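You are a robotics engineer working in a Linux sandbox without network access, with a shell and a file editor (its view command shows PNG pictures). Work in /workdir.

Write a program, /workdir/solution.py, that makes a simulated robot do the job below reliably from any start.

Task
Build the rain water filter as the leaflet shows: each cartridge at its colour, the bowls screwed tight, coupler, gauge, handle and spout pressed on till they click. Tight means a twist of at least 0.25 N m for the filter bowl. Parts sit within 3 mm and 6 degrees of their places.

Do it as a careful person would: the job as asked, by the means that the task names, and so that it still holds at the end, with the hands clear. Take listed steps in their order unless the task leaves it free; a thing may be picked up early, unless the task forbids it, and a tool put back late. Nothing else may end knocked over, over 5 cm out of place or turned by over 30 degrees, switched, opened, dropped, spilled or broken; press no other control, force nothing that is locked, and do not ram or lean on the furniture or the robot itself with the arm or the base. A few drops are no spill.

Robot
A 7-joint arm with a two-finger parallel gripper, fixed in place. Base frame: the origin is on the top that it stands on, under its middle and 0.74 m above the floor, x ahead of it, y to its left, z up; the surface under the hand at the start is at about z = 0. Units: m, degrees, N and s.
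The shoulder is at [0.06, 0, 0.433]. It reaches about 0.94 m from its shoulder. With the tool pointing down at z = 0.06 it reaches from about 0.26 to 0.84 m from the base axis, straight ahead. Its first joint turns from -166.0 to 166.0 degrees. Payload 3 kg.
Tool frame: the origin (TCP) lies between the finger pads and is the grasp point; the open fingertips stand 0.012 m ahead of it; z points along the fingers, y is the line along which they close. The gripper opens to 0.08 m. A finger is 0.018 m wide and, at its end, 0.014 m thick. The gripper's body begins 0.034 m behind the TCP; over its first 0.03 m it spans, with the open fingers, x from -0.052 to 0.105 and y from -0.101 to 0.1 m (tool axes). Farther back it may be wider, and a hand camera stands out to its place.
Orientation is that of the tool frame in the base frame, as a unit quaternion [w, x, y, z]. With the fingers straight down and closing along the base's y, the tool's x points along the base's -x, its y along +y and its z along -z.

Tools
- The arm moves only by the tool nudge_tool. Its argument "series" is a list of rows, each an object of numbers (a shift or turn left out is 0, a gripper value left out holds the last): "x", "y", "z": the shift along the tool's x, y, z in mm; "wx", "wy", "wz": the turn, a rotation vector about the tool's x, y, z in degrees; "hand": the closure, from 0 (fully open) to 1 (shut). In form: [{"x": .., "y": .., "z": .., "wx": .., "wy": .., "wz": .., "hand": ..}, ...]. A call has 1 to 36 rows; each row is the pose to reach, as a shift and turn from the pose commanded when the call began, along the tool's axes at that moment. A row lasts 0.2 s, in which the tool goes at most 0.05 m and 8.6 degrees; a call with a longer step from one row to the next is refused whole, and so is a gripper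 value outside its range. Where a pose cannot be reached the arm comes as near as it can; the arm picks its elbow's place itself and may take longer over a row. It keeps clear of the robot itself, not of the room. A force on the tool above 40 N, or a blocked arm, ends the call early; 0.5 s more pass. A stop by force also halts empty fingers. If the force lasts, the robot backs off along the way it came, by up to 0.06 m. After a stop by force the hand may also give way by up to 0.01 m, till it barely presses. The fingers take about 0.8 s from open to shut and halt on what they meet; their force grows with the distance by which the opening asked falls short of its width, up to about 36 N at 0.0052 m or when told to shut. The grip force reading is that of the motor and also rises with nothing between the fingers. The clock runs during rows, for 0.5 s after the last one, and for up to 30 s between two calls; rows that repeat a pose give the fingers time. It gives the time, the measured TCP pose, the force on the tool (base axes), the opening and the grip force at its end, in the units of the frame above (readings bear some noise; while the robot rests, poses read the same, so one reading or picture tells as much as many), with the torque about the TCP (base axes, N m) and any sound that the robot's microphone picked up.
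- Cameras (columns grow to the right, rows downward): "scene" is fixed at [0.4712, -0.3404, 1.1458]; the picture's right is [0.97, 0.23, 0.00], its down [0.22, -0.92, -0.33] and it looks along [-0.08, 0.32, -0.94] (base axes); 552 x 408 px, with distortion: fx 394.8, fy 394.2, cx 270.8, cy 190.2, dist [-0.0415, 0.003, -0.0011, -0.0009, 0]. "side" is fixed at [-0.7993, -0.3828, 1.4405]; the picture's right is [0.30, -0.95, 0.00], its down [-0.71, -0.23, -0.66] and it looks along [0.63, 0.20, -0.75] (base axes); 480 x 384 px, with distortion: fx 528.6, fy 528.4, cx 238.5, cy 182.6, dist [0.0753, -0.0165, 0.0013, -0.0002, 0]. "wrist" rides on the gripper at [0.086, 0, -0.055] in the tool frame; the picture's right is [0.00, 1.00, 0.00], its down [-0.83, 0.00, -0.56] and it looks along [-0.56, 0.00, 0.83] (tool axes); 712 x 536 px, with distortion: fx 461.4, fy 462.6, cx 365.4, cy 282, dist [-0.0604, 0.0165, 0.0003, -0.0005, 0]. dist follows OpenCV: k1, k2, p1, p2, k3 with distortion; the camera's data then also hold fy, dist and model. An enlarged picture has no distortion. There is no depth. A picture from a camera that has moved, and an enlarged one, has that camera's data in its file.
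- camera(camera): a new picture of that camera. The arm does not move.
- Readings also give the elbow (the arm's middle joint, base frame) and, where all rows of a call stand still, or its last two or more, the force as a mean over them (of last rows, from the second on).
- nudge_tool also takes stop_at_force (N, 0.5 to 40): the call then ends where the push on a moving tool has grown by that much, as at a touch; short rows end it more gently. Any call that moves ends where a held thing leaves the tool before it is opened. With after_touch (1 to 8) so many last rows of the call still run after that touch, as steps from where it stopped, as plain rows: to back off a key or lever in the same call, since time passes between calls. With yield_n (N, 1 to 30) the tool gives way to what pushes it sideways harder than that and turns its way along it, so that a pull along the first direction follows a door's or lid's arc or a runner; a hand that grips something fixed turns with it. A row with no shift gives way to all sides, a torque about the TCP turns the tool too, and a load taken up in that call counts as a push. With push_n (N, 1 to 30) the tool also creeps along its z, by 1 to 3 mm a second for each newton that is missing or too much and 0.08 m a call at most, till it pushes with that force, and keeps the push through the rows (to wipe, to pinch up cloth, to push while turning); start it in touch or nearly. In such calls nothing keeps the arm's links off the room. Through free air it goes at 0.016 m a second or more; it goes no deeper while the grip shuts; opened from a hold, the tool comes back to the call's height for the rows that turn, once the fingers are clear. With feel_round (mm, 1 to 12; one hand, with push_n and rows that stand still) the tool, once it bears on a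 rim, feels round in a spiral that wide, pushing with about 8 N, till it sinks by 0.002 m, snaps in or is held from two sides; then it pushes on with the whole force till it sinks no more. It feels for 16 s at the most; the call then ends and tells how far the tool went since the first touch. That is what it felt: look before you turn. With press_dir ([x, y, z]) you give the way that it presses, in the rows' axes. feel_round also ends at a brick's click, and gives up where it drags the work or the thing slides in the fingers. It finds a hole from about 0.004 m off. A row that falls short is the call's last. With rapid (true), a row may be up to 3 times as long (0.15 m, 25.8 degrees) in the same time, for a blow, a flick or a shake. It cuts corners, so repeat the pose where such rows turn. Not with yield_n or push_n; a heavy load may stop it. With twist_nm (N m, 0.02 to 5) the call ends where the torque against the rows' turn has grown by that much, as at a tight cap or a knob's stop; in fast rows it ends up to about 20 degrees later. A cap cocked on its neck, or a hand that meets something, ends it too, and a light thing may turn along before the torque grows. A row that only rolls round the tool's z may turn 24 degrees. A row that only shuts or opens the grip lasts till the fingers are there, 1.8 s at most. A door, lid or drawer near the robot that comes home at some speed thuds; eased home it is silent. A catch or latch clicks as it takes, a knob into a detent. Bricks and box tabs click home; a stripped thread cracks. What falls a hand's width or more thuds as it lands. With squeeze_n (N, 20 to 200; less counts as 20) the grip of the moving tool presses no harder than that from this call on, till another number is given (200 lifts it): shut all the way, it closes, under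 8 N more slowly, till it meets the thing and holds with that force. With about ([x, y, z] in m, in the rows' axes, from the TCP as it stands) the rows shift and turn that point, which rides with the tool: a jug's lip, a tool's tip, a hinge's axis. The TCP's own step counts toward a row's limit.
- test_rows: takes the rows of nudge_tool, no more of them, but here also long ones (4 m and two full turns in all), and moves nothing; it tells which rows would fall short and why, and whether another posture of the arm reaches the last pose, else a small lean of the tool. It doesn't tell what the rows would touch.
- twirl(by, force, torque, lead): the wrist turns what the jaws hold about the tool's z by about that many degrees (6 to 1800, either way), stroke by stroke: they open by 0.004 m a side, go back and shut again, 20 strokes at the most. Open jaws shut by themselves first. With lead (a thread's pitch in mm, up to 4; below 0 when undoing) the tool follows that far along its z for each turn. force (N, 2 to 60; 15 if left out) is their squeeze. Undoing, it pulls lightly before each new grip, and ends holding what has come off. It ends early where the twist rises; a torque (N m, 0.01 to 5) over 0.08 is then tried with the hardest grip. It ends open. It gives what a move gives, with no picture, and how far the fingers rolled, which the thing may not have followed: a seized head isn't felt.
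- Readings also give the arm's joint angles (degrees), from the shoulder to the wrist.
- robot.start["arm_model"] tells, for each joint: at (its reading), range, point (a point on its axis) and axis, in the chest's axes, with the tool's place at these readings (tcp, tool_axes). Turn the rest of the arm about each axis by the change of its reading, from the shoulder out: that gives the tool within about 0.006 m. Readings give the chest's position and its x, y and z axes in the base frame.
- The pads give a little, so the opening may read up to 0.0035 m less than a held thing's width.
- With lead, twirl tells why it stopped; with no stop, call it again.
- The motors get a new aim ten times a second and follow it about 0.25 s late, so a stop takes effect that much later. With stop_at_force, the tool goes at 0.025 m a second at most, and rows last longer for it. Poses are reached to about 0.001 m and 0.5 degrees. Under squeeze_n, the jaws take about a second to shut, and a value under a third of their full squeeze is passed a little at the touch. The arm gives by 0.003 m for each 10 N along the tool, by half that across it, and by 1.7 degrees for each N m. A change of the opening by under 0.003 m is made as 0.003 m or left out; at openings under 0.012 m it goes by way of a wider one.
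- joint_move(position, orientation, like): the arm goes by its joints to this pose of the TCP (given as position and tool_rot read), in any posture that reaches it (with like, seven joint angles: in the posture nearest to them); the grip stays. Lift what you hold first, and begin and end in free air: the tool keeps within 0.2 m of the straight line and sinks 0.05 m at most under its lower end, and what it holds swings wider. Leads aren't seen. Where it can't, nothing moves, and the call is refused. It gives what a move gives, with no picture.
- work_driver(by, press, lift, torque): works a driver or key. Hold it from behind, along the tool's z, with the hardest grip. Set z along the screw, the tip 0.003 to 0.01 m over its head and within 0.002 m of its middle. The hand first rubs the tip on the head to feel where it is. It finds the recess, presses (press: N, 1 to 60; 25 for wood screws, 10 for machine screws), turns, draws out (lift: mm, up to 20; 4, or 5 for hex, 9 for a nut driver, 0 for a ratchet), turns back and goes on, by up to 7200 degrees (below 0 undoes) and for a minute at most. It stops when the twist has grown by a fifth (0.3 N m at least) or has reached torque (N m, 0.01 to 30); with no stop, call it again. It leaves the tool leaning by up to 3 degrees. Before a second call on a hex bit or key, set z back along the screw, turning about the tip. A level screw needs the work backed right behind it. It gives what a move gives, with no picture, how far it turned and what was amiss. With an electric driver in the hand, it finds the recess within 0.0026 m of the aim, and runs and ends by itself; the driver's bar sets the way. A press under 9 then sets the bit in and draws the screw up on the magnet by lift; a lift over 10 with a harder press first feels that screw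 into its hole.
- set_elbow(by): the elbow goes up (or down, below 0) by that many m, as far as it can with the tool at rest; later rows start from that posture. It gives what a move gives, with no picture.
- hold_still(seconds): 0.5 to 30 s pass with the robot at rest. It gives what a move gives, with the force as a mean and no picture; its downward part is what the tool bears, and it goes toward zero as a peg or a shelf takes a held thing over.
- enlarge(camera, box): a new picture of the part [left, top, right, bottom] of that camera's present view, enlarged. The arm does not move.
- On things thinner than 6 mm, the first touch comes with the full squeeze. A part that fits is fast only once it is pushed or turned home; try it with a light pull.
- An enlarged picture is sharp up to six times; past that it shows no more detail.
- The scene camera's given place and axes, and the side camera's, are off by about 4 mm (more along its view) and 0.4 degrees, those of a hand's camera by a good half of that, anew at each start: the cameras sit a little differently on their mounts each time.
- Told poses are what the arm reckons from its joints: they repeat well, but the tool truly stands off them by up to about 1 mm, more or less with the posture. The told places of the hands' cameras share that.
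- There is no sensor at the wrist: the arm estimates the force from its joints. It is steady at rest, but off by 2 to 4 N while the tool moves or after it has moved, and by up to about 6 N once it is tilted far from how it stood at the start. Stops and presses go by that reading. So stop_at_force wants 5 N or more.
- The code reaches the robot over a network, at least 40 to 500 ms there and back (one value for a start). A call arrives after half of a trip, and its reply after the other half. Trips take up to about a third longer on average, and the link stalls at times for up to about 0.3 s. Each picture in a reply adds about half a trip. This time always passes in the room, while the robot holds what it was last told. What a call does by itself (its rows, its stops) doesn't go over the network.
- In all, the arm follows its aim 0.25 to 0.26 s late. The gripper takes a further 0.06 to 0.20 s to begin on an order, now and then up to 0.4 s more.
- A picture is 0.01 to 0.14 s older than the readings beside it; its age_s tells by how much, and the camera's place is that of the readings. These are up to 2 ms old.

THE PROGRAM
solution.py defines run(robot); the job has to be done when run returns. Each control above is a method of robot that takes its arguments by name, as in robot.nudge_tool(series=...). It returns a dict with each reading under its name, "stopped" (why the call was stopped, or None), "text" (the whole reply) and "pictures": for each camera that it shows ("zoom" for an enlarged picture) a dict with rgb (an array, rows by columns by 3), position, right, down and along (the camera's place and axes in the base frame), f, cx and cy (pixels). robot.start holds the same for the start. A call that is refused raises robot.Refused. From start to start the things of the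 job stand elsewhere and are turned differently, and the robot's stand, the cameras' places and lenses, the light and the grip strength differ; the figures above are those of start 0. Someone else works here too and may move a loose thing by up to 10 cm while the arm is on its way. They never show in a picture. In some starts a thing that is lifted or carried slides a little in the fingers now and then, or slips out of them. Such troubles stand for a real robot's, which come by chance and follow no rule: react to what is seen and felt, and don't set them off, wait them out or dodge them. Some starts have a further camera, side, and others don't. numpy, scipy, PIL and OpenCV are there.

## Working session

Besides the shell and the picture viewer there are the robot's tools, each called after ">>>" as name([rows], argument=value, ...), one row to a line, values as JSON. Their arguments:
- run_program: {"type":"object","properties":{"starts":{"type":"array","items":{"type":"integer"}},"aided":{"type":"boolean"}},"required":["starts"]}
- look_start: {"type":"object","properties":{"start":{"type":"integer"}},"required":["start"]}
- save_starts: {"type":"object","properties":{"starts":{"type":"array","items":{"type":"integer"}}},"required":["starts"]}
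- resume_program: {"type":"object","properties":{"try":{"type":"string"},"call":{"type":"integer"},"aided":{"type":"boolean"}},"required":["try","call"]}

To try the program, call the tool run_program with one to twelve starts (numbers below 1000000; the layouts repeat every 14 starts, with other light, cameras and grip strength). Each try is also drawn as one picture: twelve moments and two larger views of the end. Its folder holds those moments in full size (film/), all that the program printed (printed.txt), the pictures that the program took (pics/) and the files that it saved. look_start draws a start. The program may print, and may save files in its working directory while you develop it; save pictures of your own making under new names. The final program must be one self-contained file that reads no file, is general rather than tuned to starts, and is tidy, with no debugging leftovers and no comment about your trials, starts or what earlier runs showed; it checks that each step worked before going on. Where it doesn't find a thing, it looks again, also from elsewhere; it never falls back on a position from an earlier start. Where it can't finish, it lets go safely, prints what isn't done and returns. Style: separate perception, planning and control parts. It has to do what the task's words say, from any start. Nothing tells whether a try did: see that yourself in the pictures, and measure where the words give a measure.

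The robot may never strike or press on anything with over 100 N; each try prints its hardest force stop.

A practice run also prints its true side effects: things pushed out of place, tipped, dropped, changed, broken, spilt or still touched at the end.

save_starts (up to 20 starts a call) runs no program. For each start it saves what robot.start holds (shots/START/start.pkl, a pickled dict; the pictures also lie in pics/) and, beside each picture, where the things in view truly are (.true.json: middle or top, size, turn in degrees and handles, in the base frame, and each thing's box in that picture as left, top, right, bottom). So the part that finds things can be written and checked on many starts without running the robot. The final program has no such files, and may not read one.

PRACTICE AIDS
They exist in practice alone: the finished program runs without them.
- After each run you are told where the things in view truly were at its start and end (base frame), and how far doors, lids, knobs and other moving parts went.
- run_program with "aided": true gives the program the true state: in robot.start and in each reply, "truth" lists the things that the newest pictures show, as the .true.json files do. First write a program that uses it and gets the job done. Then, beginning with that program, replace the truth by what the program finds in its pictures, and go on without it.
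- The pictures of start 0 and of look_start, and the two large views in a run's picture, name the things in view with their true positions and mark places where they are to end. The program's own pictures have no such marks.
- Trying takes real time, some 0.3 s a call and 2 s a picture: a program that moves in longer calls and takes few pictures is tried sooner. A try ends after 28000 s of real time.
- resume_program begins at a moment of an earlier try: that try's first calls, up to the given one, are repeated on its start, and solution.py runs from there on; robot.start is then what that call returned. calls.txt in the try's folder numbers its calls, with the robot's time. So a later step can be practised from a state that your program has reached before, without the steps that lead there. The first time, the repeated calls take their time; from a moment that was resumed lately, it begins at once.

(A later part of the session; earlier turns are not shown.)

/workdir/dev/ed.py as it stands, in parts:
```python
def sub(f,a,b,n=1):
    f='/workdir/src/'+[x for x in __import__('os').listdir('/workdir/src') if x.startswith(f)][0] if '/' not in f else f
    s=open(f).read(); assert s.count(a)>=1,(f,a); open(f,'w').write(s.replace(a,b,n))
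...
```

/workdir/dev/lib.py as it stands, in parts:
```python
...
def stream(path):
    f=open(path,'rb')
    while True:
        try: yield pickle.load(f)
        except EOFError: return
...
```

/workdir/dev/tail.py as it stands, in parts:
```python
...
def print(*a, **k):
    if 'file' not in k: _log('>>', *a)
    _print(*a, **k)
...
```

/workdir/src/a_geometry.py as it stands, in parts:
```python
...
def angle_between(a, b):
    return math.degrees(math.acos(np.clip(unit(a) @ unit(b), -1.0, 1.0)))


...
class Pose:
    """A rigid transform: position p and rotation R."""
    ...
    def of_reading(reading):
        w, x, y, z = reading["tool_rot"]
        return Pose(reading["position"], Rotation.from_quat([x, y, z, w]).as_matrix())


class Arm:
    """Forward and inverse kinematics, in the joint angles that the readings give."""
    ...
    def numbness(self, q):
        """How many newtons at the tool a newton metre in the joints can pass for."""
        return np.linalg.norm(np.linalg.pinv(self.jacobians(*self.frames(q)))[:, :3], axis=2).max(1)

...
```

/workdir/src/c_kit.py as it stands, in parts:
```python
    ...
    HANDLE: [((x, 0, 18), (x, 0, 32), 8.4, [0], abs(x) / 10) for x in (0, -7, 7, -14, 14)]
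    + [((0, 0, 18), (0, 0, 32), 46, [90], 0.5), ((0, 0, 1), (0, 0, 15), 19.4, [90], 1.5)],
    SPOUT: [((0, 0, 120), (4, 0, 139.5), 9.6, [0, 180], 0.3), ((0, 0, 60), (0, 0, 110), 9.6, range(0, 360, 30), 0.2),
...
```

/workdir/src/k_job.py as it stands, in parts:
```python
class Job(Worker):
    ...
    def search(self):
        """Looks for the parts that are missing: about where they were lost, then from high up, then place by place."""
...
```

```bash
cd /workdir && cat dev/t5.py dev/t4.py dev/ed.py; cat dev/lib.py | head -120
```

```text
"""every rest of every kind on the open table -> chain to the seat"""
exec(open('/workdir/dev/lib.py').read())
arm=Arm(pickle.load(open('/workdir/shots/0/start.pkl','rb')))
def stage(i,kind):
    S=true_scene(i); seats=seats_of(S.manifold.pose); order=[SEAL,CARTRIDGE,PLUG,BOWL,STRAINER,COUPLER,GAUGE,SPOUT,HANDLE]
    for k,p in seats:
        if order.index(k)<order.index(kind):
            t=[t for t in S.of(k) if not t.fixed][0]; t.pose=swivelled(k,p) if k is SPOUT else p; t.fixed=True
    for t in S.things: S.note_socket(t)
    goal=[p for k,p in seats if k is kind][-1]; goal=swivelled(kind,goal) if kind is SPOUT else goal.shifted(Z*.018) if kind is SEAL else goal
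    return S,goal,[t for t in S.of(kind) if not t.fixed][0]
def chain(S,part,goal):
    s=''
    for step in range(5):
        tr,c=Planner(arm,S,part).next_transfer(goal)
        if tr is None: return s+' FAIL',False
        s+=' %.1f>%.0f'%(tr.cost,angle_between(tr.place.pose.axis,Z)); part.pose=tr.place.pose
        if np.linalg.norm(part.pose.p-goal.p)<1e-6: return s,True
        if part.kind.leans(part.pose):
            r=part.kind.rests[1 if part.kind is PLUG else 0]; part.pose=Pose(part.pose.p*(1,1,0),turn(Z,bearing(part.pose.R[:,0])))@r
    return s+' LOOP',False
if __name__=='__main__':
  for i in map(int,sys.argv[1:]):
    for kind in (GAUGE,HANDLE):
        out=[]; t0=time.time()
        for rest in kind.rests:
            S,goal,part=stage(i,kind); P=Planner(arm,S,part); poses=P.resting(rest,P.free_spots()[1]); part.pose=poses[S.random.integers(len(poses))]
            out.append('%.0f:'%angle_between(rest.axis,Z)+chain(S,part,goal)[0])
        print(i,kind.name,' | '.join(out),'%.0fs'%(time.time()-t0),flush=True)
exec(open('/workdir/dev/lib.py').read())
arm=Arm(pickle.load(open('/workdir/shots/0/start.pkl','rb')))
tl=lambda st:angle_between(st.tool.axis,-Z)
def go(P,st,held=None):
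    global q,s
    t=time.time(); pts=hand_points()
    if held: pts=np.concatenate([pts,st.grasp.pose.inverse()(held.kind.shape.points(.012))])
    r=P.route(q,st.posture,pts); s+=('' if r and len(r)<3 else '{%s}'%(r and len(r)))+('{%.0fs}'%(time.time()-t) if time.time()-t>3 else '')
    if not r: pickle.dump((q,st.posture,pts,[(t.kind.name,t.pose.p,t.pose.R) for t in S.things if t is not held],S.table),open('/tmp/nr%d_%d.pkl'%(i,len(s)),'wb'))
    q=st.posture
for i in map(int,sys.argv[1:]):
    S=true_scene(i); s=''; T0=time.time(); q=np.array([36.5,-6.5,3.1,137.3,.5,49.2,39.3]); seats=seats_of(S.manifold.pose)
    for part in S.of(PLUG):
        P=Planner(arm,S,part)
        if Planner(arm,S.with_things([Thing(k,p,True) for k,p in seats[3:6]]),part).next_transfer(seats[7][1])[1]>5.5:
            tr=P.out_of_the_way(part.centre,6.0)
            if tr: s+=' move(%d,%d)%.1f'%(*part.pose.p[:2]*1000,tr.cost); part.pose=tr.place.pose; continue
            t=time.time(); r=P.raking(seats[6][1],S.of(COUPLER)[0]); s+=' rake(%d,%d)'%tuple(part.pose.p[:2]*1000)
            if r:
                tr=r; d=(tr.place.tool.p-tr.place.work[len(tr.place.work)//2].p)*[1,1,0]; go(Planner(arm,S),tr.pick); go(Planner(arm,S,S.of(COUPLER)[0]),tr.place,S.of(COUPLER)[0]); s+='w%.0f'%(1000*tr.pick.grasp.width); s+='%.1f(%.0f)>%s[%.0fs]'%(tr.cost,tl(tr.place),(d[:2]*1000).round(),time.time()-t); part.pose=part.pose.shifted(d)
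            else: s+='FAIL'
    for k,seat in seats:
        part=[t for t in S.of(k) if not t.fixed]; part=min(part,key=lambda t:np.linalg.norm(t.centre-seat.p)) if k is not CARTRIDGE else [t for t in part if t.name.startswith(['mesh','sed','carb'][3-len(part)])][0]
        s+=' '+k.name[:3]; seat=swivelled(k,seat) if k is SPOUT else seat; goal=seat.shifted(Z*.018) if k is SEAL else seat
        for step in range(3):
            t=time.time(); P=Planner(arm,S,part); tr,c=P.next_transfer(goal)
            if tr is None: s+=':FAIL(%d,%d)'%tuple(part.pose.p[:2]*1000); break
            s+=':%.1f'%tr.cost+('(%.0f>%.0f)'%(tl(tr.pick),tl(tr.place)) if tl(tr.pick)+tl(tr.place)>5 else '')+('[%.0fs]'%(time.time()-t) if time.time()-t>4 else '')
            go(Planner(arm,S),tr.pick); go(P,tr.place,part); part.pose=tr.place.pose
            if np.linalg.norm(part.pose.p-goal.p)<1e-6: break
        part.pose=seat; part.fixed=True
        if k is SEAL: st=Planner(arm,S,part).reach(SEAL_PRESSES,SEAL.alike(seat)); s+='+%.1f(%.0f)'%(st.cost,tl(st)) if st else '+FAIL'
        if k is BOWL: st=Planner(arm,S,part).screwing(seat); s+='+%.1f(%.0f)/%d'%(st.cost,tl(st),15*len(st.work)) if st else '+FAIL'
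    print(i,s,'%.0fs'%(time.time()-T0),flush=True)
def sub(f,a,b,n=1):
    f='/workdir/src/'+[x for x in __import__('os').listdir('/workdir/src') if x.startswith(f)][0] if '/' not in f else f
    s=open(f).read(); assert s.count(a)>=1,(f,a); open(f,'w').write(s.replace(a,b,n))
def between(f,a,b,new):
    f='/workdir/src/'+[x for x in __import__('os').listdir('/workdir/src') if x.startswith(f)][0] if '/' not in f else f
    s=open(f).read(); i=s.index(a); j=s.index(b,i+1) if b else len(s); open(f,'w').write(s[:i]+new+s[j:])
import pickle,glob,time,json,sys
for _f in sorted(glob.glob('/workdir/src/*.py'))+['/workdir/dev/ortho.py']: exec(compile(open(_f).read(),_f,'exec'))
np.set_printoptions(suppress=True,linewidth=200,precision=4)
def undistorted(p):
    if 'dist' not in p or not np.any(p['dist']): return p
    K=np.array([[p['f'],0,p['cx']],[0,p.get('fy',p['f']),p['cy']],[0,0,1]]); q=dict(p); q['rgb']=cv2.undistort(p['rgb'],K,np.array(p['dist'],float)); q.pop('dist'); return q
def truth_of(i):
    T={}
    for f in glob.glob(f'/workdir/shots/{i}/pics/*.true.json'):
        for t in json.load(open(f))['things']: T[(t['name'],tuple(t['centre']))]=t
    return list(T.values())
PAL=np.array([(200,200,200),(255,220,150),(255,60,0),(0,200,0),(0,0,255),(0,220,255),(60,140,200),(30,40,70)],float)
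def paint_pic(v): return (np.einsum('khw,kc->hwc',v.paints/255.,PAL)).astype(np.uint8)
def sweep_of(i):
    d=glob.glob(f'/workdir/runs/0[12][09]_start{14+i}/calls.pkl')[0]; C=pickle.load(open(d,'rb')); out=[]; last=None
    for n,kw,r in C:
        if n=='enlarge':
            if kw['camera']=='wrist': out.append((r['pictures']['zoom'],last))
        else: last=r
    return out
def sweep_views(i,**kw): return [View(p,hand=[(fingers(80),Pose.of_reading(r)),(HAND_BODY,Pose.of_reading(r))][:1],**kw) for p,r in sweep_of(i)]
HAND_BODY=None
KINDS={k.name:k for k in globals().copy().values() if isinstance(k,Kind)}
def furn(i):
    cast,tab,T=pickle.load(open('/tmp/furn.pkl','rb'))[i]
    return sweep_views(i,cast=cast),tab,[Thing(KINDS[n],Pose(p,R)) for n,p,R in T]
def furn2(i):
    cast,tab,T,m=pickle.load(open('/tmp/furn2.pkl','rb'))[i]
    return sweep_views(i,cast=cast,mount=Pose(*m)),tab,[Thing(KINDS[n],Pose(p,R)) for n,p,R in T]
def crops(V,p,half=.08,size=260,items=(),n=3):
    out=[]
    for v in sorted(V,key=lambda v:np.linalg.norm(v.project(p)-v.size/2)):
        u=v.project(p)
        if not v.contains(u) or not v.visible(p[None])[0]: continue
        h=half/v.pixel_size(p); sc=size/2/h; im=overlay(v,items,sc,False)
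        out.append(cv2.getRectSubPix(im,(size,size),tuple((u*sc).astype(float)))[::-1,::-1])
    return out[:n]
def scene_of(i):
    tab,T=pickle.load(open(f'/workdir/dev/scene{i}.pkl','rb')); S=Scene(); S.table=tab; S.things=[Thing(KINDS[n],Pose(p,R),n in('stand','manifold')) for n,p,R in T]; return S
TNAMES={'seal':'bowl seal','cartridge':'cartridge','plug':'plug','strainer':'strainer','bowl':'filter bowl','coupler':'coupler','gauge':'gauge','handle':'handle','spout':'spout'}
def true_scene(i):
    S=scene_of(i); TR=truth_of(i); old=S.things[5:]; S.things=S.things[:5]
    for k in PARTS:
        for t in [x for x in TR if x['name'].endswith(TNAMES[k.name])]:
            c=np.array(t['centre']); R=turn(Z,t['yaw'])
            if t['tilt']>5:
                o=min([x for x in old if x.kind is k],key=lambda x:np.linalg.norm(x.centre-c)); a=o.pose.axis*(1 if abs(angle_between(o.pose.axis,Z)-t['tilt'])<10 else -1)
                rest=min(k.rests,key=lambda r:abs(angle_between(r.axis,Z)-t['tilt'])); P=Pose(R=turn(Z,bearing(a)))@rest; P=P.shifted((c-P(k.shape.centre))*[1,1,0])
            else: P=Pose([c[0],c[1],t['foot_top_z'][0]],R)
            if k is not SPOUT: S.things.append(Thing(k,P)); S.things[-1].name=t['name']
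        if len(S.of(k))<PARTS[k] and k is not SPOUT: S.things+=[x for x in old if x.kind is k]
    for t in S.things[:5]: t.pose.p[2]=0
    g=S.of(GAUGE)[0].pose; H=Pose([*g.p[:2],0],g.R); S.of(HOLDER)[0].pose=H; S.things.append(Thing(SPOUT,H@Pose([.062,.062,.007])))
    return S
def seats_of(M):
    out=[(SEAL,M@Pose([x,0,.04])) for x in BOSS_X]+[(CARTRIDGE,M@Pose([x,0,.058])) for x in BOSS_X]+[(PLUG,M@Pose([x,0,.138])) for x in BOSS_X]+[(BOWL,M@Pose([x,0,.045])) for x in BOSS_X]
    return out+[(STRAINER,M@Pose([*INLET,.062])),(COUPLER,M@Pose([*INLET,.05])),(GAUGE,M@Pose([*GAUGE_PORT,.042],turn(Z,180))),(SPOUT,M@Pose([*SPOUT_PORT,.044],turn(Z,90))),(HANDLE,M@Pose([*TAP_STEM,.052]))]
def stream(path):
    f=open(path,'rb')
    while True:
        try: yield pickle.load(f)
        except EOFError: return
def pic_of(run,n):
    for m,name,kw,r in stream(f'/workdir/runs/{run}/calls.pkl'):
        if m==n:
            z=dict(r['pictures']['zoom']); z['rgb']=cv2.imdecode(np.frombuffer(z['rgb'],np.uint8),-1); return z
def crop_at(run,n,p,half=.05,size=400,items=()):
    v=View(pic_of(run,n),Pose(),(0.05,-0.005)); p=np.array(p,float); u=v.project(p); h=half/v.pixel_size(p); sc=size/2/h
    im=cv2.getRectSubPix(overlay(v,items,sc,False),(size,size),tuple((u*sc).astype(float)))[::-1,::-1].copy(); cv2.putText(im,str(n),(3,14),0,.5,(0,255,255),1); return im
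def state_at(run,n):
    import io
    NAMED={k.name:k for k in list(globals().values()) if isinstance(k,Kind)}; NAMED.update({"seat "+s.name:s for st in LEAFLET for s in st}); NAMED.update({k:v for k,v in globals().items() if isinstance(v,type)})
    class U(pickle.Unpickler):
        def persistent_load(s,k): return NAMED[k]
    p=f'/workdir/runs/{run}/state_{n:04d}.pkl'
    b=next((b for m,b in stream(f'/workdir/runs/{run}/looks.pkl') if m==n),None) or open(p,'rb').read()
    return U(io.BytesIO(b)).load()
def view_at(run,n,st=None):
    st=st or state_at(run,n); last=None
    for m,name,kw,r in stream(f'/workdir/runs/{run}/calls.pkl'):
        if 'joint angles' in r: last=r
        if m==n: break
    z=dict(r['pictures']['zoom']); z['rgb']=cv2.imdecode(np.frombuffer(z['rgb'],np.uint8),-1)
    v=View(z,st['mount'],st['cast'],[(fingers(round(1000*last['finger_gap'])),Pose.of_reading(last))]); v.tool=Pose.of_reading(last); v.n=n; return v
def looks_of(run): return [m for m,b in stream(f'/workdir/runs/{run}/looks.pkl')]
def vcrop(v,p,half=.05,size=330,items=(),occ=()):
    p=np.array(p,float); u=v.project(p); h=half/v.pixel_size(p); sc=size/2/h
    im=cv2.getRectSubPix(overlay(v,items,sc,False,occ),(size,size),tuple((u*sc).astype(float)))[::-1,::-1].copy(); cv2.putText(im,str(getattr(v,'n','')),(3,14),0,.5,(0,255,255),1); return im
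def show(run,ns,kind,half=.06,size=380,cols=4,pt=None):
    ims=[]; V={}; last=None
    for m,name,kw,r in stream(f'/workdir/runs/{run}/calls.pkl'):
        if 'joint angles' in r: last=r
        if m in ns: V[m]=(r,last)
    for n in ns:
        st=state_at(run,n); r,last=V[n]; z=dict(r['pictures']['zoom']); z['rgb']=cv2.imdecode(np.frombuffer(z['rgb'],np.uint8),-1)
        v=View(z,st['mount'],st['cast'],[(fingers(round(1000*last['finger_gap'])),Pose.of_reading(last))]); v.n=n; tool=Pose.of_reading(last)
        if half is None: im=cv2.resize(overlay(v,[t.body for t in st['scene'].things if t.kind is kind],1,False),(size,size*536//712))[::-1,::-1].copy(); cv2.putText(im,str(n),(3,14),0,.5,(0,255,255),1); ims.append(im); continue
        T=st['scene'].of(kind); g=st['held'] if st['held'] is not None and st['held'].kind is kind else min(T,key=lambda t:np.linalg.norm((t.centre-tool.p)[:2]))
        ims.append(vcrop(v,g.centre if pt is None else pt,half=half,size=size,items=[g.body]))
    mont(ims,cols)
def plan_pic(S,c,half=.2,size=500,but=(),marks=()):
    sp=Space(S,but); c=np.array(c,float); n=size
    xs=np.linspace(half,-half,n); P=np.dstack([c[0]+xs[:,None]+0*xs[None],c[1]+xs[None]+0*xs[:,None],np.zeros((n,n))])
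    h=sp.maps[0][sp.cells(P)]; im=cv2.applyColorMap(np.uint8(np.clip(np.sqrt(np.maximum(h,0)/.16),0,1)*255),cv2.COLORMAP_TURBO)
    for m in marks:
        u=(int((half-(m[1]-c[1]))/2/half*n),int((half-(m[0]-c[0]))/2/half*n)); cv2.circle(im,u,3,(255,255,255),-1)
    return im
```

```bash
cd /workdir && python - <<'E'
exec(open('dev/ed.py').read())
sub('c','''    + [((0, 0, 18), (0, 0, 32), 46, [90], 0.5), ((0, 0, 1), (0, 0, 15), 19.4, [90], 1.5)],''',
'''    + [((0, y, 18), (0, y, 32), 46, [90, 270][:1 + bool(y)], 0.5 + y / 3) for y in (0, 3)]
    + [((0, 0, 1), (0, 0, 15), 19.4, [90], 1.5)],''')
E
sed -i 's/for kind in (GAUGE,HANDLE):/for kind in [KINDS[k] for k in os.environ.get("K","gauge,handle").split(",")]:/; s/^arm=/import os\narm=/' dev/t5.py
(K=handle python dev/t5.py 0 1 2 3 4 5 > /tmp/a.txt &  K=handle python dev/t5.py 6 7 8 9 10 11 12 > /tmp/b.txt; wait); cat /tmp/a.txt /tmp/b.txt
```

```text
0 handle 0: 3.8>0 | 103: 5.2>0 | 180: 3.7>103 5.2>0 | 51: 0.9>0 3.8>0 11s
1 handle 0: 3.8>0 | 103: 5.3>0 | 180: 3.8>103 5.3>0 | 51: 1.0>0 3.8>0 7s
2 handle 0: 3.3>0 | 103: 4.1>0 | 180: 3.6>103 3.9>0 | 51: 0.9>0 3.4>0 5s
3 handle 0: 3.6>0 | 103: 5.1>0 | 180: 3.6>103 4.9>0 | 51: 0.9>0 3.7>0 6s
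4 handle 0: 3.8>0 | 103: 4.2>15 3.6>0 | 180: 3.7>103 4.1>15 3.6>0 | 51: 1.3>0 3.8>0 13s
5 handle 0: 3.8>0 | 103: 5.5>0 | 180: 3.8>103 5.9>0 | 51: 1.3>0 3.8>0 11s
6 handle 0: 3.8>0 | 103: 5.3>0 | 180: 4.0>103 5.1>0 | 51: 1.1>0 3.8>0 11s
7 handle 0: 3.8>0 | 103: 3.9>15 3.4>0 | 180: 3.6>103 4.7>15 3.4>0 | 51: 0.9>0 3.7>0 9s
8 handle 0: 3.8>0 | 103: 5.2>0 | 180: 3.6>103 5.8>0 | 51: 0.9>0 3.8>0 9s
9 handle 0: 4.0>0 | 103: 3.9>15 3.7>0 | 180: 3.6>103 4.8>15 3.7>0 | 51: 1.0>0 4.0>0 9s
10 handle 0: 3.3>0 | 103: 6.9>0 | 180: 3.7>103 7.0>0 | 51: 3.9>0 6s
11 handle 0: 3.9>0 | 103: 4.2>15 3.8>0 | 180: 3.8>103 4.2>15 3.8>0 | 51: 5.1>0 8s
12 handle 0: 3.8>0 | 103: 4.0>15 3.6>0 | 180: 3.6>103 5.0>15 3.6>0 | 51: 0.9>0 3.8>0 10s
```

```bash
cd /workdir && cat > /tmp/heard.py <<'E'
exec(open('/workdir/dev/lib.py').read())
import os,collections
for d in sorted(glob.glob('/workdir/runs/03[6-9]_*')+glob.glob('/workdir/runs/04*')):
    if not os.path.exists(d+'/calls.pkl'): continue
    out=[]
    try:
        for m,name,kw,r in stream(d+'/calls.pkl'):
            if r.get('heard'): out.append('%d:%s'%(m,r['heard']))
    except Exception as e: out.append('ERR')
    print(os.path.basename(d),' '.join(out)[:300])
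E
python /tmp/heard.py; cat dev/stops.py; cat dev/calls.py
```

```text
036_start42 
036_start43 633:snap 686:snap 715:snap 740:snap
036_start44 
036_start45 888:snap 921:snap 967:snap 968:pop
036_start46 
036_start48 
036_start49 634:thud 791:snap 826:snap 855:snap 892:snap
036_start50 
036_start51 
036_start52 681:snap 715:snap 744:snap 772:snap
036_start53 303:thud
036_start54 
037_start42 238:thud 740:snap 833:snap 862:snap 893:snap
037_start44 222:thud
037_start45 1029:snap 1062:snap 1097:snap 1130:snap
037_start48 868:snap 932:snap 963:snap 989:snap
037_start53 403:thud
037_start54 
038_start59 217:thud 444:thud 916:snap 949:snap 985:snap 1017:snap
038_start60 
038_start63 804:snap 838:snap 873:snap 906:snap
038_start65 846:snap 879:snap 924:snap 956:snap
038_start68 1871:snap 1927:snap 1978:snap 2010:snap
038_start69 921:snap 950:snap 988:snap 1026:snap
039_start70 720:snap 779:snap 810:snap 838:snap
039_start71 672:snap 707:snap 747:snap 776:snap
039_start72 880:snap 918:snap 948:snap 979:snap
039_start76 822:snap 906:snap 940:snap 974:snap
039_start78 751:snap 844:snap 879:snap 906:snap
039_start80 681:snap 732:snap 761:snap 790:snap
040_start73 849:snap 880:snap 911:snap 942:snap
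040_start74 703:snap 759:snap 787:snap 812:snap
040_start75 762:snap 807:thud 837:snap 871:snap 897:snap
040_start77 888:snap 924:snap 959:snap 991:snap
040_start79 842:snap 876:snap 910:snap 941:snap
040_start81 719:snap 752:snap 789:snap 814:snap
041_start82 819:snap 854:snap 884:snap 909:snap
041_start83 815:snap 865:snap 905:snap 937:snap
041_start84 126:thud 758:snap 821:snap 854:snap 883:snap
041_start85 736:snap 798:snap 826:snap 856:snap
041_start94 686:snap 724:snap 753:snap 787:snap
041_start97 398:thud 819:snap 868:snap 920:snap 928:pop
import pickle,sys
for run in sys.argv[1:]:
    f=open(f'/workdir/runs/{run}/calls.pkl','rb')
    while True:
        try: n,name,kw,r=pickle.load(f)
        except EOFError: break
        s=r.get('stopped') or ''
        if 'its limit' in s or 'block' in s: print(run,n,name,r['position'],s[:75])
import pickle,sys,numpy as np
np.set_printoptions(suppress=True,linewidth=200,precision=1)
f=open(f'/workdir/runs/{sys.argv[1]}/calls.pkl','rb'); a,b=int(sys.argv[2]),int(sys.argv[3])
while True:
    try: n,name,kw,r=pickle.load(f)
    except EOFError: break
    if a<=n<=b and 'position' in r:
        k={x:y for x,y in kw.items() if x not in('series','position','orientation','like')}
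        last=kw.get('series',[{}])[-1]
        print(n,name[:5],len(kw.get('series',[])),'t%.1f'%r.get('time_s',0),{x:round(y,1) for x,y in last.items() if abs(y)>.05},k,'p',np.array(r['position'])*1000,'F',np.array(r['ft_force']),'T',np.round(r['torque'],2).tolist(),'gap %.1f'%(r['finger_gap']*1000),(r['stopped'] or '')[:int(sys.argv[4]) if len(sys.argv)>4 else 30],r.get('heard') or '')
```

```bash
cd /workdir && python dev/calls.py 041_start83 150 166 200; python dev/calls.py 041_start94 570 580 200; cat runs/041_start83/printed.txt runs/041_start94/printed.txt runs/041_start82/printed.txt | cut -c1-200
```

```text
152 nudge 14 t353.5 {'y': 0.7, 'z': 81.9, 'wx': -0.2, 'wz': -0.2} {'stop_at_force': 11.0} p [214.8 119.2  80. ] F [ 0.3 -1.   1.1] T [0.1, -0.02, 0.45] gap 51.9  
153 nudge 26 t356.6 {'x': 0.1, 'y': -0.3, 'z': 24.9, 'wx': 0.2, 'wy': 0.2, 'wz': 0.3} {'stop_at_force': 6.0} p [214.7 119.   70.6] F [ 1.6 -1.1  1.1] T [0.07, 0.24, 0.25] gap 51.9 stopped in row 12: the force on the tool changed by as much as was asked; the commanded pose now lies on the row's line, as far along as the tool got 
154 nudge 3 t358.0 {'z': 2.0} {} p [214.7 119.1  70.1] F [ 0.8 -1.7  5.1] T [0.1, 0.18, 0.28] gap 51.9  
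155 nudge 4 t359.5 {'z': 3.0} {} p [214.9 119.3  69.7] F [ 1.7 -3.5 13.5] T [0.27, 0.26, 0.3] gap 51.9  
156 nudge 4 t361.1 {'z': 3.0} {} p [214.4 119.4  67.3] F [ 3.   0.5 16.7] T [-0.26, 0.27, 0.32] gap 51.9  
157 nudge 4 t362.7 {'z': 3.0} {} p [214.5 119.6  64.5] F [ 1.2  1.  16.3] T [-0.01, 0.25, 0.25] gap 51.9  
158 nudge 4 t364.2 {'z': 3.0} {} p [214.6 119.2  60.7] F [ 2.8 -2.9 15.6] T [0.2, 0.18, 0.31] gap 51.9  
159 nudge 4 t365.8 {'z': 3.0} {} p [214.7 119.2  58.4] F [ 0.9  0.9 16.2] T [-0.07, 0.23, 0.35] gap 51.9  
160 nudge 4 t367.2 {'z': 3.0} {} p [214.4 120.3  57. ] F [ 1.5 -2.4  1.8] T [0.36, 0.26, 0.2] gap 51.9 stopped in row 4: the force on the tool passed its limit at 79 N (the readings are from after the stop); the commanded pose is now the measured one 
161 nudge 3 t368.6 {'z': 2.0} {} p [214.5 119.9  56.7] F [ 1.6 -3.4  8.9] T [0.44, 0.25, 0.3] gap 51.9  
162 nudge 4 t370.3 {'z': 3.0} {} p [214.5 119.9  56.7] F [ 1.9 -4.  18.4] T [0.45, 0.24, 0.32] gap 51.9  
163 nudge 4 t371.8 {'z': 3.0} {} p [214.5 119.9  56.6] F [ 2.4 -4.6 28. ] T [0.44, 0.23, 0.3] gap 51.9  
164 nudge 3 t373.2 {'x': 0.1, 'y': 0.1, 'z': 1.2} {} p [214.5 119.9  56.6] F [ 2.7 -4.8 31.4] T [0.44, 0.22, 0.29] gap 51.9  
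165 nudge 2 t374.3 {'x': 0.1, 'y': 0.1, 'z': 0.2} {} p [214.5 119.9  56.6] F [ 2.8 -4.8 31.3] T [0.43, 0.24, 0.3] gap 51.9  
166 nudge 9 t376.9 {'x': 0.3, 'y': 0.5, 'z': -7.7} {} p [214.5 119.9  56.7] F [ 0.  -0.1  8.9] T [0.44, 0.28, 0.28] gap 51.9  
571 nudge 2 t1335.3 {'x': -0.1, 'y': -0.9, 'z': 0.1, 'wx': -0.3, 'wy': -0.8, 'wz': -0.3} {'stop_at_force': 11.0} p [ 566.6 -216.5  213. ] F [-3.2 -0.7 -2.4] T [0.39, -0.04, -0.14] gap 57.3  
572 nudge 29 t1341.0 {'x': -38.3, 'y': 1.2, 'z': 34.3, 'wy': -0.6, 'wz': 0.1} {'stop_at_force': 6.0} p [ 566.3 -216.2  171. ] F [-3.8 -0.8 -0.3] T [0.3, -0.02, -0.14] gap 57.3 stopped in row 25: the force on the tool changed by as much as was asked; the commanded pose now lies on the row's line, as far along as the tool got 
573 nudge 3 t1342.4 {'x': -0.8, 'z': 1.4} {} p [ 566.4 -216.3  171. ] F [-4.7 -0.5  2.5] T [0.33, 0.01, -0.13] gap 57.3  
574 nudge 2 t1343.5 {'x': -0.5, 'z': 0.8} {} p [ 566.1 -216.2  170.9] F [-3.7 -0.8  4.2] T [0.27, -0.03, -0.14] gap 57.3  
575 nudge 2 t1344.7 {'x': -0.3, 'z': 0.5} {} p [ 566.  -216.2  170.9] F [-4.1 -0.8  6.9] T [0.29, -0.06, -0.14] gap 57.3  
576 nudge 3 t1349.9 {} {'push_n': 8.0, 'feel_round': 4.0, 'press_dir': [-0.7397073834637631, 0.01837359646138144, 0.672677781558353]} p [ 566.4 -215.3  164.6] F [-2.7 -1.6  0.3] T [0.36, -0.3, -0.21] gap 57.3 stopped in row 3: the force on the tool passed its limit at 54 N (the readings are from after the stop); the commanded pose is now the measured one 
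577 nudge 3 t1351.3 {'x': -0.7, 'z': 1.3} {} p [ 566.4 -215.3  164.6] F [-0.7 -2.   1.8] T [0.38, -0.23, -0.24] gap 57.3  
578 nudge 3 t1352.7 {'x': -0.5, 'z': 1.0} {} p [ 566.4 -215.3  164.6] F [-1.6 -1.5  4.7] T [0.38, -0.22, -0.22] gap 57.3  
579 nudge 2 t1353.8 {'x': -0.2, 'z': 0.4} {} p [ 566.4 -215.3  164.6] F [-3.  -1.   7.6] T [0.39, -0.24, -0.23] gap 57.3  
580 nudge 3 t1355.2 {'x': 0.9, 'y': -0.1, 'z': -1.8} {} p [ 566.4 -215.4  164.6] F [-3.7 -0.8  3. ] T [0.39, -0.29, -0.25] gap 57.3  
seal 3: it has shifted in the fingers
The filter is built.
The filter is built.
The filter is built.
```

```bash
cd /workdir && cat > /tmp/st.py <<'E'
exec(open('/workdir/dev/lib.py').read())
import os,re
arm=Arm(pickle.load(open('/workdir/shots/0/start.pkl','rb')))
for d in sorted(glob.glob('/workdir/runs/03[6-9]_*')+glob.glob('/workdir/runs/04*')):
    if not os.path.exists(d+'/calls.pkl'): continue
    try:
        for m,name,kw,r in stream(d+'/calls.pkl'):
            s=r.get('stopped') or ''
            if 'its limit' in s:
                q=np.array(r['joint angles']); k={x:y for x,y in kw.items() if x not in('series','position','orientation','like','press_dir')}
                print(os.path.basename(d),m,name[:5],len(kw.get('series',[])),k,(np.array(r['position'])*1000).round(),'gap%.0f'%(r['finger_gap']*1000),re.search(r'at (\d+) N',s).group(1)+'N','numb%.0f'%arm.numbness(q[None])[0],q.round())
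    except Exception as e: print('ERR',e)
E
python /tmp/st.py | cut -c1-190; grep -n "def numbness" -A14 src/a_geometry.py
```

```text
036_start45 335 nudge 3 {} [218.  28. 162.] gap34 43N numb13 [  -3.   18.   34.  161.  142.  -23. -158.]
036_start49 204 nudge 2 {} [215. 215.  67.] gap52 41N numb5 [  48.   27.    4.  154.    3.   28. -177.]
036_start52 74 nudge 4 {} [ 374. -214.   57.] gap52 47N numb5 [-34.  33.  -0. 152.  -2.  -4.  72.]
036_start53 84 nudge 2 {} [377.  76.  59.] gap52 62N numb5 [ 15.  29.  -1. 153.   2.  12.  -3.]
036_start53 586 joint 0 {} [441. 154.  73.] gap57 47N numb4 [ 50.  46.  -2. 132. -86.  74.  -1.]
036_start53 587 joint 0 {} [441. 154.  73.] gap57 49N numb4 [ 50.  46.  -2. 132. -86.  74.  -1.]
036_start53 588 joint 0 {} [441. 154.  73.] gap57 50N numb4 [ 50.  46.  -2. 132. -85.  74.  -1.]
036_start53 589 joint 0 {} [441. 154.  73.] gap57 47N numb4 [ 50.  46.  -2. 132. -85.  74.  -1.]
036_start53 590 joint 0 {} [441. 154.  73.] gap57 49N numb4 [ 50.  46.  -2. 132. -85.  74.  -1.]
036_start53 591 joint 0 {} [440. 155.  74.] gap57 49N numb4 [ 50.  46.  -2. 133. -86.  74.   0.]
036_start53 592 joint 0 {} [440. 155.  74.] gap57 48N numb4 [ 50.  46.  -2. 132. -85.  74.   0.]
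036_start53 593 joint 0 {} [440. 156.  75.] gap57 49N numb4 [ 50.  46.  -2. 132. -84.  73.  -0.]
036_start53 594 joint 0 {} [440. 156.  74.] gap57 50N numb4 [ 50.  46.  -2. 132. -83.  74.  -1.]
036_start53 595 joint 0 {} [439. 158.  75.] gap56 47N numb4 [ 49.  46.  -2. 132. -82.  73.  -1.]
036_start53 596 joint 0 {} [432. 188.  90.] gap0 132N numb4 [ 50.  42.   0. 130. -77.  73.  -5.]
036_start53 687 joint 0 {} [449. 144. 154.] gap58 48N numb5 [ 16.  15.   4. 152.  -5.  13.  -5.]
036_start53 688 joint 0 {} [449. 144. 154.] gap58 53N numb5 [ 16.  15.   4. 152.  -5.  13.  -5.]
036_start53 689 joint 0 {} [449. 144. 154.] gap58 49N numb5 [ 16.  15.   4. 152.  -5.  12.  -5.]
036_start53 690 joint 0 {} [449. 145. 154.] gap58 54N numb5 [ 16.  15.   4. 152.  -4.  12.  -5.]
036_start53 691 joint 0 {} [449. 145. 154.] gap58 49N numb5 [ 16.  15.   4. 152.  -4.  12.  -5.]
036_start53 692 joint 0 {} [468. 154. 168.] gap52 66N numb4 [ 16.  14.   4. 150.  -4.  15.  -4.]
036_start53 694 joint 0 {} [486. 154. 187.] gap0 70N numb4 [ 15.  12.   4. 149.  -5.  13.  -5.]
037_start45 187 nudge 4 {} [214. 120.  57.] gap52 49N numb6 [  11.   33.   10.  156. -149.   10.  -12.]
037_start45 594 nudge 3 {} [219.  24. 163.] gap34 40N numb6 [   8.    5.   -2.  167.    5.   53. -180.]
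037_start45 630 nudge 3 {'push_n': 8.0, 'feel_round': 4.0} [220.  25. 168.] gap57 57N numb6 [  4.   6.   1. 165.   5.  57.   0.]
037_start48 563 nudge 2 {} [448. 143. 166.] gap13 42N numb4 [ 17.  13.   2. 152.  -1.  16. -24.]
038_start68 1281 joint 0 {} [632. -75. 287.] gap57 129N numb5 [-10.  13.   2. 126.  -2.  33. -81.]
038_start68 1935 joint 0 {} [ 491. -118.  195.] gap19 52N numb5 [ 40.  24. -48. 137.  -5.  42. -58.]
039_start72 718 nudge 1 {} [216. 120. 158.] gap57 40N numb45 [  3.  10.  54. 168. 123. -10.  59.]
039_start72 719 nudge 1 {} [215. 120. 158.] gap57 43N numb45 [  2.  10.  55. 168. 124. -10.  58.]
039_start72 720 nudge 1 {} [215. 120. 159.] gap57 43N numb48 [  3.  10.  54. 169. 124. -10.  59.]
039_start72 721 nudge 1 {} [215. 119. 159.] gap57 43N numb50 [  4.   9.  54. 169. 123. -10.  59.]
039_start72 722 nudge 1 {} [215. 120. 160.] gap57 45N numb49 [  2.   9.  55. 169. 124.  -9.  58.]
039_start72 723 nudge 1 {} [215. 119. 160.] gap57 43N numb54 [  2.   9.  55. 169. 124.  -9.  58.]
039_start72 724 nudge 1 {} [215. 119. 160.] gap57 45N numb57 [  2.   8.  55. 169. 125.  -8.  58.]
039_start72 725 nudge 1 {} [215. 119. 160.] gap57 42N numb58 [  2.   8.  55. 169. 125.  -8.  58.]
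039_start72 726 nudge 1 {} [215. 119. 160.] gap67 45N numb61 [  3.   8.  54. 169. 124.  -8.  58.]
039_start72 728 nudge 7 {'stop_at_force': 25.0} [215. 119. 162.] gap58 45N numb39 [ -4.  11.  61. 168. 125. -12.  50.]
039_start76 287 nudge 30 {'stop_at_force': 6.0} [472. 133.  70.] gap4 40N numb4 [ 17.  32.   0. 144.  -3.   3. -55.]
040_start74 183 nudge 2 {} [373.  74.  59.] gap53 40N numb5 [   9.   29.    4.  154.    7.   12. -174.]
040_start74 188 nudge 3 {} [373.  74.  59.] gap53 41N numb5 [   9.   29.    4.  154.    6.   11. -174.]
040_start75 466 nudge 3 {} [445. 142. 165.] gap13 40N numb5 [  18.   12.    2.  154.   -3.   13. -142.]
040_start77 766 nudge 3 {'push_n': 8.0, 'feel_round': 4.0} [214. 212. 166.] gap58 40N numb4 [ 49.  31.   7. 132.  -6.  88.   2.]
041_start82 312 nudge 1 {} [420. 155.  71.] gap9 40N numb4 [ 21.  30.   2. 151.   1.  -1. -38.]
041_start83 160 nudge 4 {} [214. 120.  57.] gap52 79N numb6 [  10.   33.   10.  156. -148.   10.  -13.]
041_start83 409 nudge 29 {'stop_at_force': 6.0} [222.  23. 168.] gap57 40N numb5 [  -2.   16.   -1.  157.   12.   69. -179.]
041_start94 576 nudge 3 {'push_n': 8.0, 'feel_round': 4.0} [ 566. -215.  165.] gap57 54N numb7 [-21.  52.   0.  80.  -6.  96.  -4.]
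041_start97 702 nudge 3 {'push_n': 8.0, 'feel_round': 4.0} [214. 213. 167.] gap58 40N numb4 [ 50.  31.   6. 132.  -6.  87.   2.]
041_start97 932 joint 0 {} [ 217. -303.  176.] gap59 45N numb4 [-41.  14.  -8. 147. -38.  56. -17.]
208:    def numbness(self, q):
209-        """How many newtons at the tool a newton metre in the joints can pass for."""
210-        return np.linalg.norm(np.linalg.pinv(self.jacobians(*self.frames(q)))[:, :3], axis=2).max(1)
211-
212-    def follow(self, q, pose):
213-        """The postures that the least joint motion brings from q (n, 7) to a pose near by, and which get there."""
214-        for _ in range(8):
215-            origins, rotations = self.frames(q)
216-            p, R = origins[:, -1], rotations[:, -1]
217-            twist = np.cross(R, pose.R[None], axis=1).sum(2) / 2
218-            error = np.hstack([pose.p - p, 0.3 * twist])
219-            there = np.linalg.norm(error, axis=1) < 5e-4
220-            if there.all():
221-                break
222-            jacobian = self.jacobians(origins, rotations, 0.3)
```

```bash
cd /workdir && cat > /tmp/q.py <<'E'
exec(open('/workdir/dev/lib.py').read())
run,a,b=sys.argv[1],int(sys.argv[2]),int(sys.argv[3])
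for m,name,kw,r in stream(f'/workdir/runs/{run}/calls.pkl'):
    if a<=m<=b and 'joint angles' in r: print(m,(np.array(r['position'])*1000).round(1),r['joint angles'],r['ft_force'],round(angle_between(Pose.of_reading(r).axis,-Z)))
    if m>b: break
E
python /tmp/q.py 041_start83 152 162; python /tmp/q.py 037_start45 180 188;  python /tmp/q.py 036_start53 78 86; python /tmp/q.py 036_start52 68 75
```

```text
152 [214.8 119.2  80. ] [15.3, 27.4, 6.9, 158.2, -148.0, 6.1, -10.5] [0.3, -1.0, 1.1] 0
153 [214.7 119.   70.6] [14.1, 29.6, 7.9, 157.4, -148.8, 7.6, -10.1] [1.6, -1.1, 1.1] 0
154 [214.7 119.1  70.1] [13.9, 29.7, 8.1, 157.3, -149.0, 7.7, -10.0] [0.8, -1.7, 5.1] 0
155 [214.9 119.3  69.7] [13.9, 29.9, 8.1, 157.3, -149.0, 7.7, -10.1] [1.7, -3.5, 13.5] 0
156 [214.4 119.4  67.3] [11.2, 30.5, 9.5, 157.5, -146.8, 8.8, -13.7] [3.0, 0.5, 16.7] 0
157 [214.5 119.6  64.5] [10.8, 31.2, 9.8, 157.2, -147.2, 9.2, -13.5] [1.2, 1.0, 16.3] 0
158 [214.6 119.2  60.7] [10.6, 32.1, 10.0, 156.9, -147.4, 9.8, -13.4] [2.8, -2.9, 15.6] 0
159 [214.7 119.2  58.4] [10.3, 32.7, 10.1, 156.6, -147.7, 10.1, -13.3] [0.9, 0.9, 16.2] 0
160 [214.4 120.3  57. ] [10.4, 33.0, 10.3, 156.5, -147.5, 10.4, -13.2] [1.5, -2.4, 1.8] 0
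161 [214.5 119.9  56.7] [10.2, 33.0, 10.4, 156.5, -147.7, 10.5, -13.2] [1.6, -3.4, 8.9] 0
162 [214.5 119.9  56.7] [10.1, 33.1, 10.4, 156.5, -147.7, 10.5, -13.2] [1.9, -4.0, 18.4] 0
180 [215.3 119.8  70.7] [14.3, 29.6, 8.0, 157.4, -149.5, 7.8, -9.0] [-0.2, 1.8, 1.1] 0
181 [215.2 120.1  70.6] [12.2, 29.6, 9.1, 157.7, -147.6, 8.3, -12.1] [0.6, 1.9, 6.6] 0
182 [214.9 119.9  69.2] [12.0, 29.9, 9.3, 157.6, -147.7, 8.5, -12.0] [0.9, 1.0, 12.6] 0
183 [214.7 119.9  66.2] [11.6, 30.7, 9.5, 157.3, -148.1, 9.0, -11.8] [-1.0, 3.6, 12.4] 0
184 [214.4 120.   63.3] [11.5, 31.4, 9.7, 157.1, -148.2, 9.5, -11.7] [0.2, 1.2, 12.5] 0
185 [214.4 119.7  60.1] [11.2, 32.2, 9.9, 156.8, -148.5, 10.0, -11.6] [1.6, 0.4, 13.2] 0
186 [214.5 119.7  57.4] [10.9, 32.8, 10.1, 156.5, -148.7, 10.3, -11.5] [-0.3, 3.0, 11.1] 0
187 [214.2 120.   56.8] [11.0, 32.9, 10.1, 156.5, -148.6, 10.5, -11.5] [0.3, 0.8, 0.1] 0
188 [214.3 120.   56.8] [11.0, 32.9, 10.1, 156.5, -148.6, 10.5, -11.5] [0.6, 0.1, 6.4] 0
78 [377.8  76.3  66.5] [15.1, 27.7, -1.1, 153.4, 1.7, 13.7, -2.9] [-2.6, -1.3, 17.9] 15
79 [377.9  76.3  65.6] [15.1, 27.9, -1.0, 153.4, 1.7, 13.5, -2.9] [-3.4, 0.4, 24.3] 15
80 [377.8  76.3  65.3] [15.2, 27.9, -1.1, 153.4, 1.7, 13.4, -2.8] [-4.4, 0.2, 27.9] 15
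81 [377.7  76.3  65.1] [15.2, 28.0, -1.1, 153.4, 1.7, 13.3, -2.8] [-5.1, -0.1, 31.2] 15
82 [377.6  76.2  64.8] [15.2, 28.0, -1.1, 153.5, 1.7, 12.9, -2.8] [-2.8, 0.0, 33.6] 14
83 [377.5  76.2  64.5] [15.2, 28.1, -1.1, 153.5, 1.7, 12.8, -2.9] [-3.8, -0.3, 36.6] 14
84 [376.7  75.9  58.6] [15.3, 29.3, -1.1, 153.2, 1.7, 12.1, -2.8] [0.6, -0.4, 0.3] 15
85 [376.7  75.9  58.4] [15.3, 29.3, -1.1, 153.1, 1.7, 12.2, -2.8] [-0.8, -0.9, 4.7] 15
86 [376.7  75.9  58.2] [15.3, 29.4, -1.1, 153.1, 1.7, 12.1, -2.8] [-3.8, -1.8, 14.8] 14
68 [ 374.4 -214.5   70.8] [-34.7, 30.0, -0.1, 152.8, -2.0, -2.7, 72.1] [-0.3, 1.4, 1.0] 0
69 [ 374.5 -214.5   70.7] [-34.8, 30.0, 0.0, 152.8, -2.0, -2.6, 72.0] [-1.3, 2.1, 6.7] 0
70 [ 374.4 -214.2   68. ] [-34.6, 30.6, -0.1, 152.6, -2.0, -3.1, 72.1] [-1.4, 2.9, 7.4] 0
71 [ 374.6 -214.2   65.2] [-34.4, 31.2, -0.2, 152.4, -1.9, -3.5, 72.1] [-2.8, 2.4, 7.6] 0
72 [ 374.3 -214.3   62.3] [-34.6, 31.8, -0.1, 152.2, -1.9, -4.0, 72.0] [-0.3, 4.0, 7.8] 0
73 [ 374.5 -214.1   59.8] [-34.4, 32.4, -0.2, 151.9, -1.8, -4.1, 72.0] [-2.5, 3.1, 7.9] 0
74 [ 374.5 -214.4   56.9] [-34.5, 32.9, -0.2, 151.6, -1.8, -4.4, 72.0] [-0.9, 0.9, -0.7] 0
75 [ 374.6 -214.4   56.6] [-34.5, 33.0, -0.2, 151.6, -1.8, -4.5, 71.9] [-1.8, 1.7, 6.0] 0
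```

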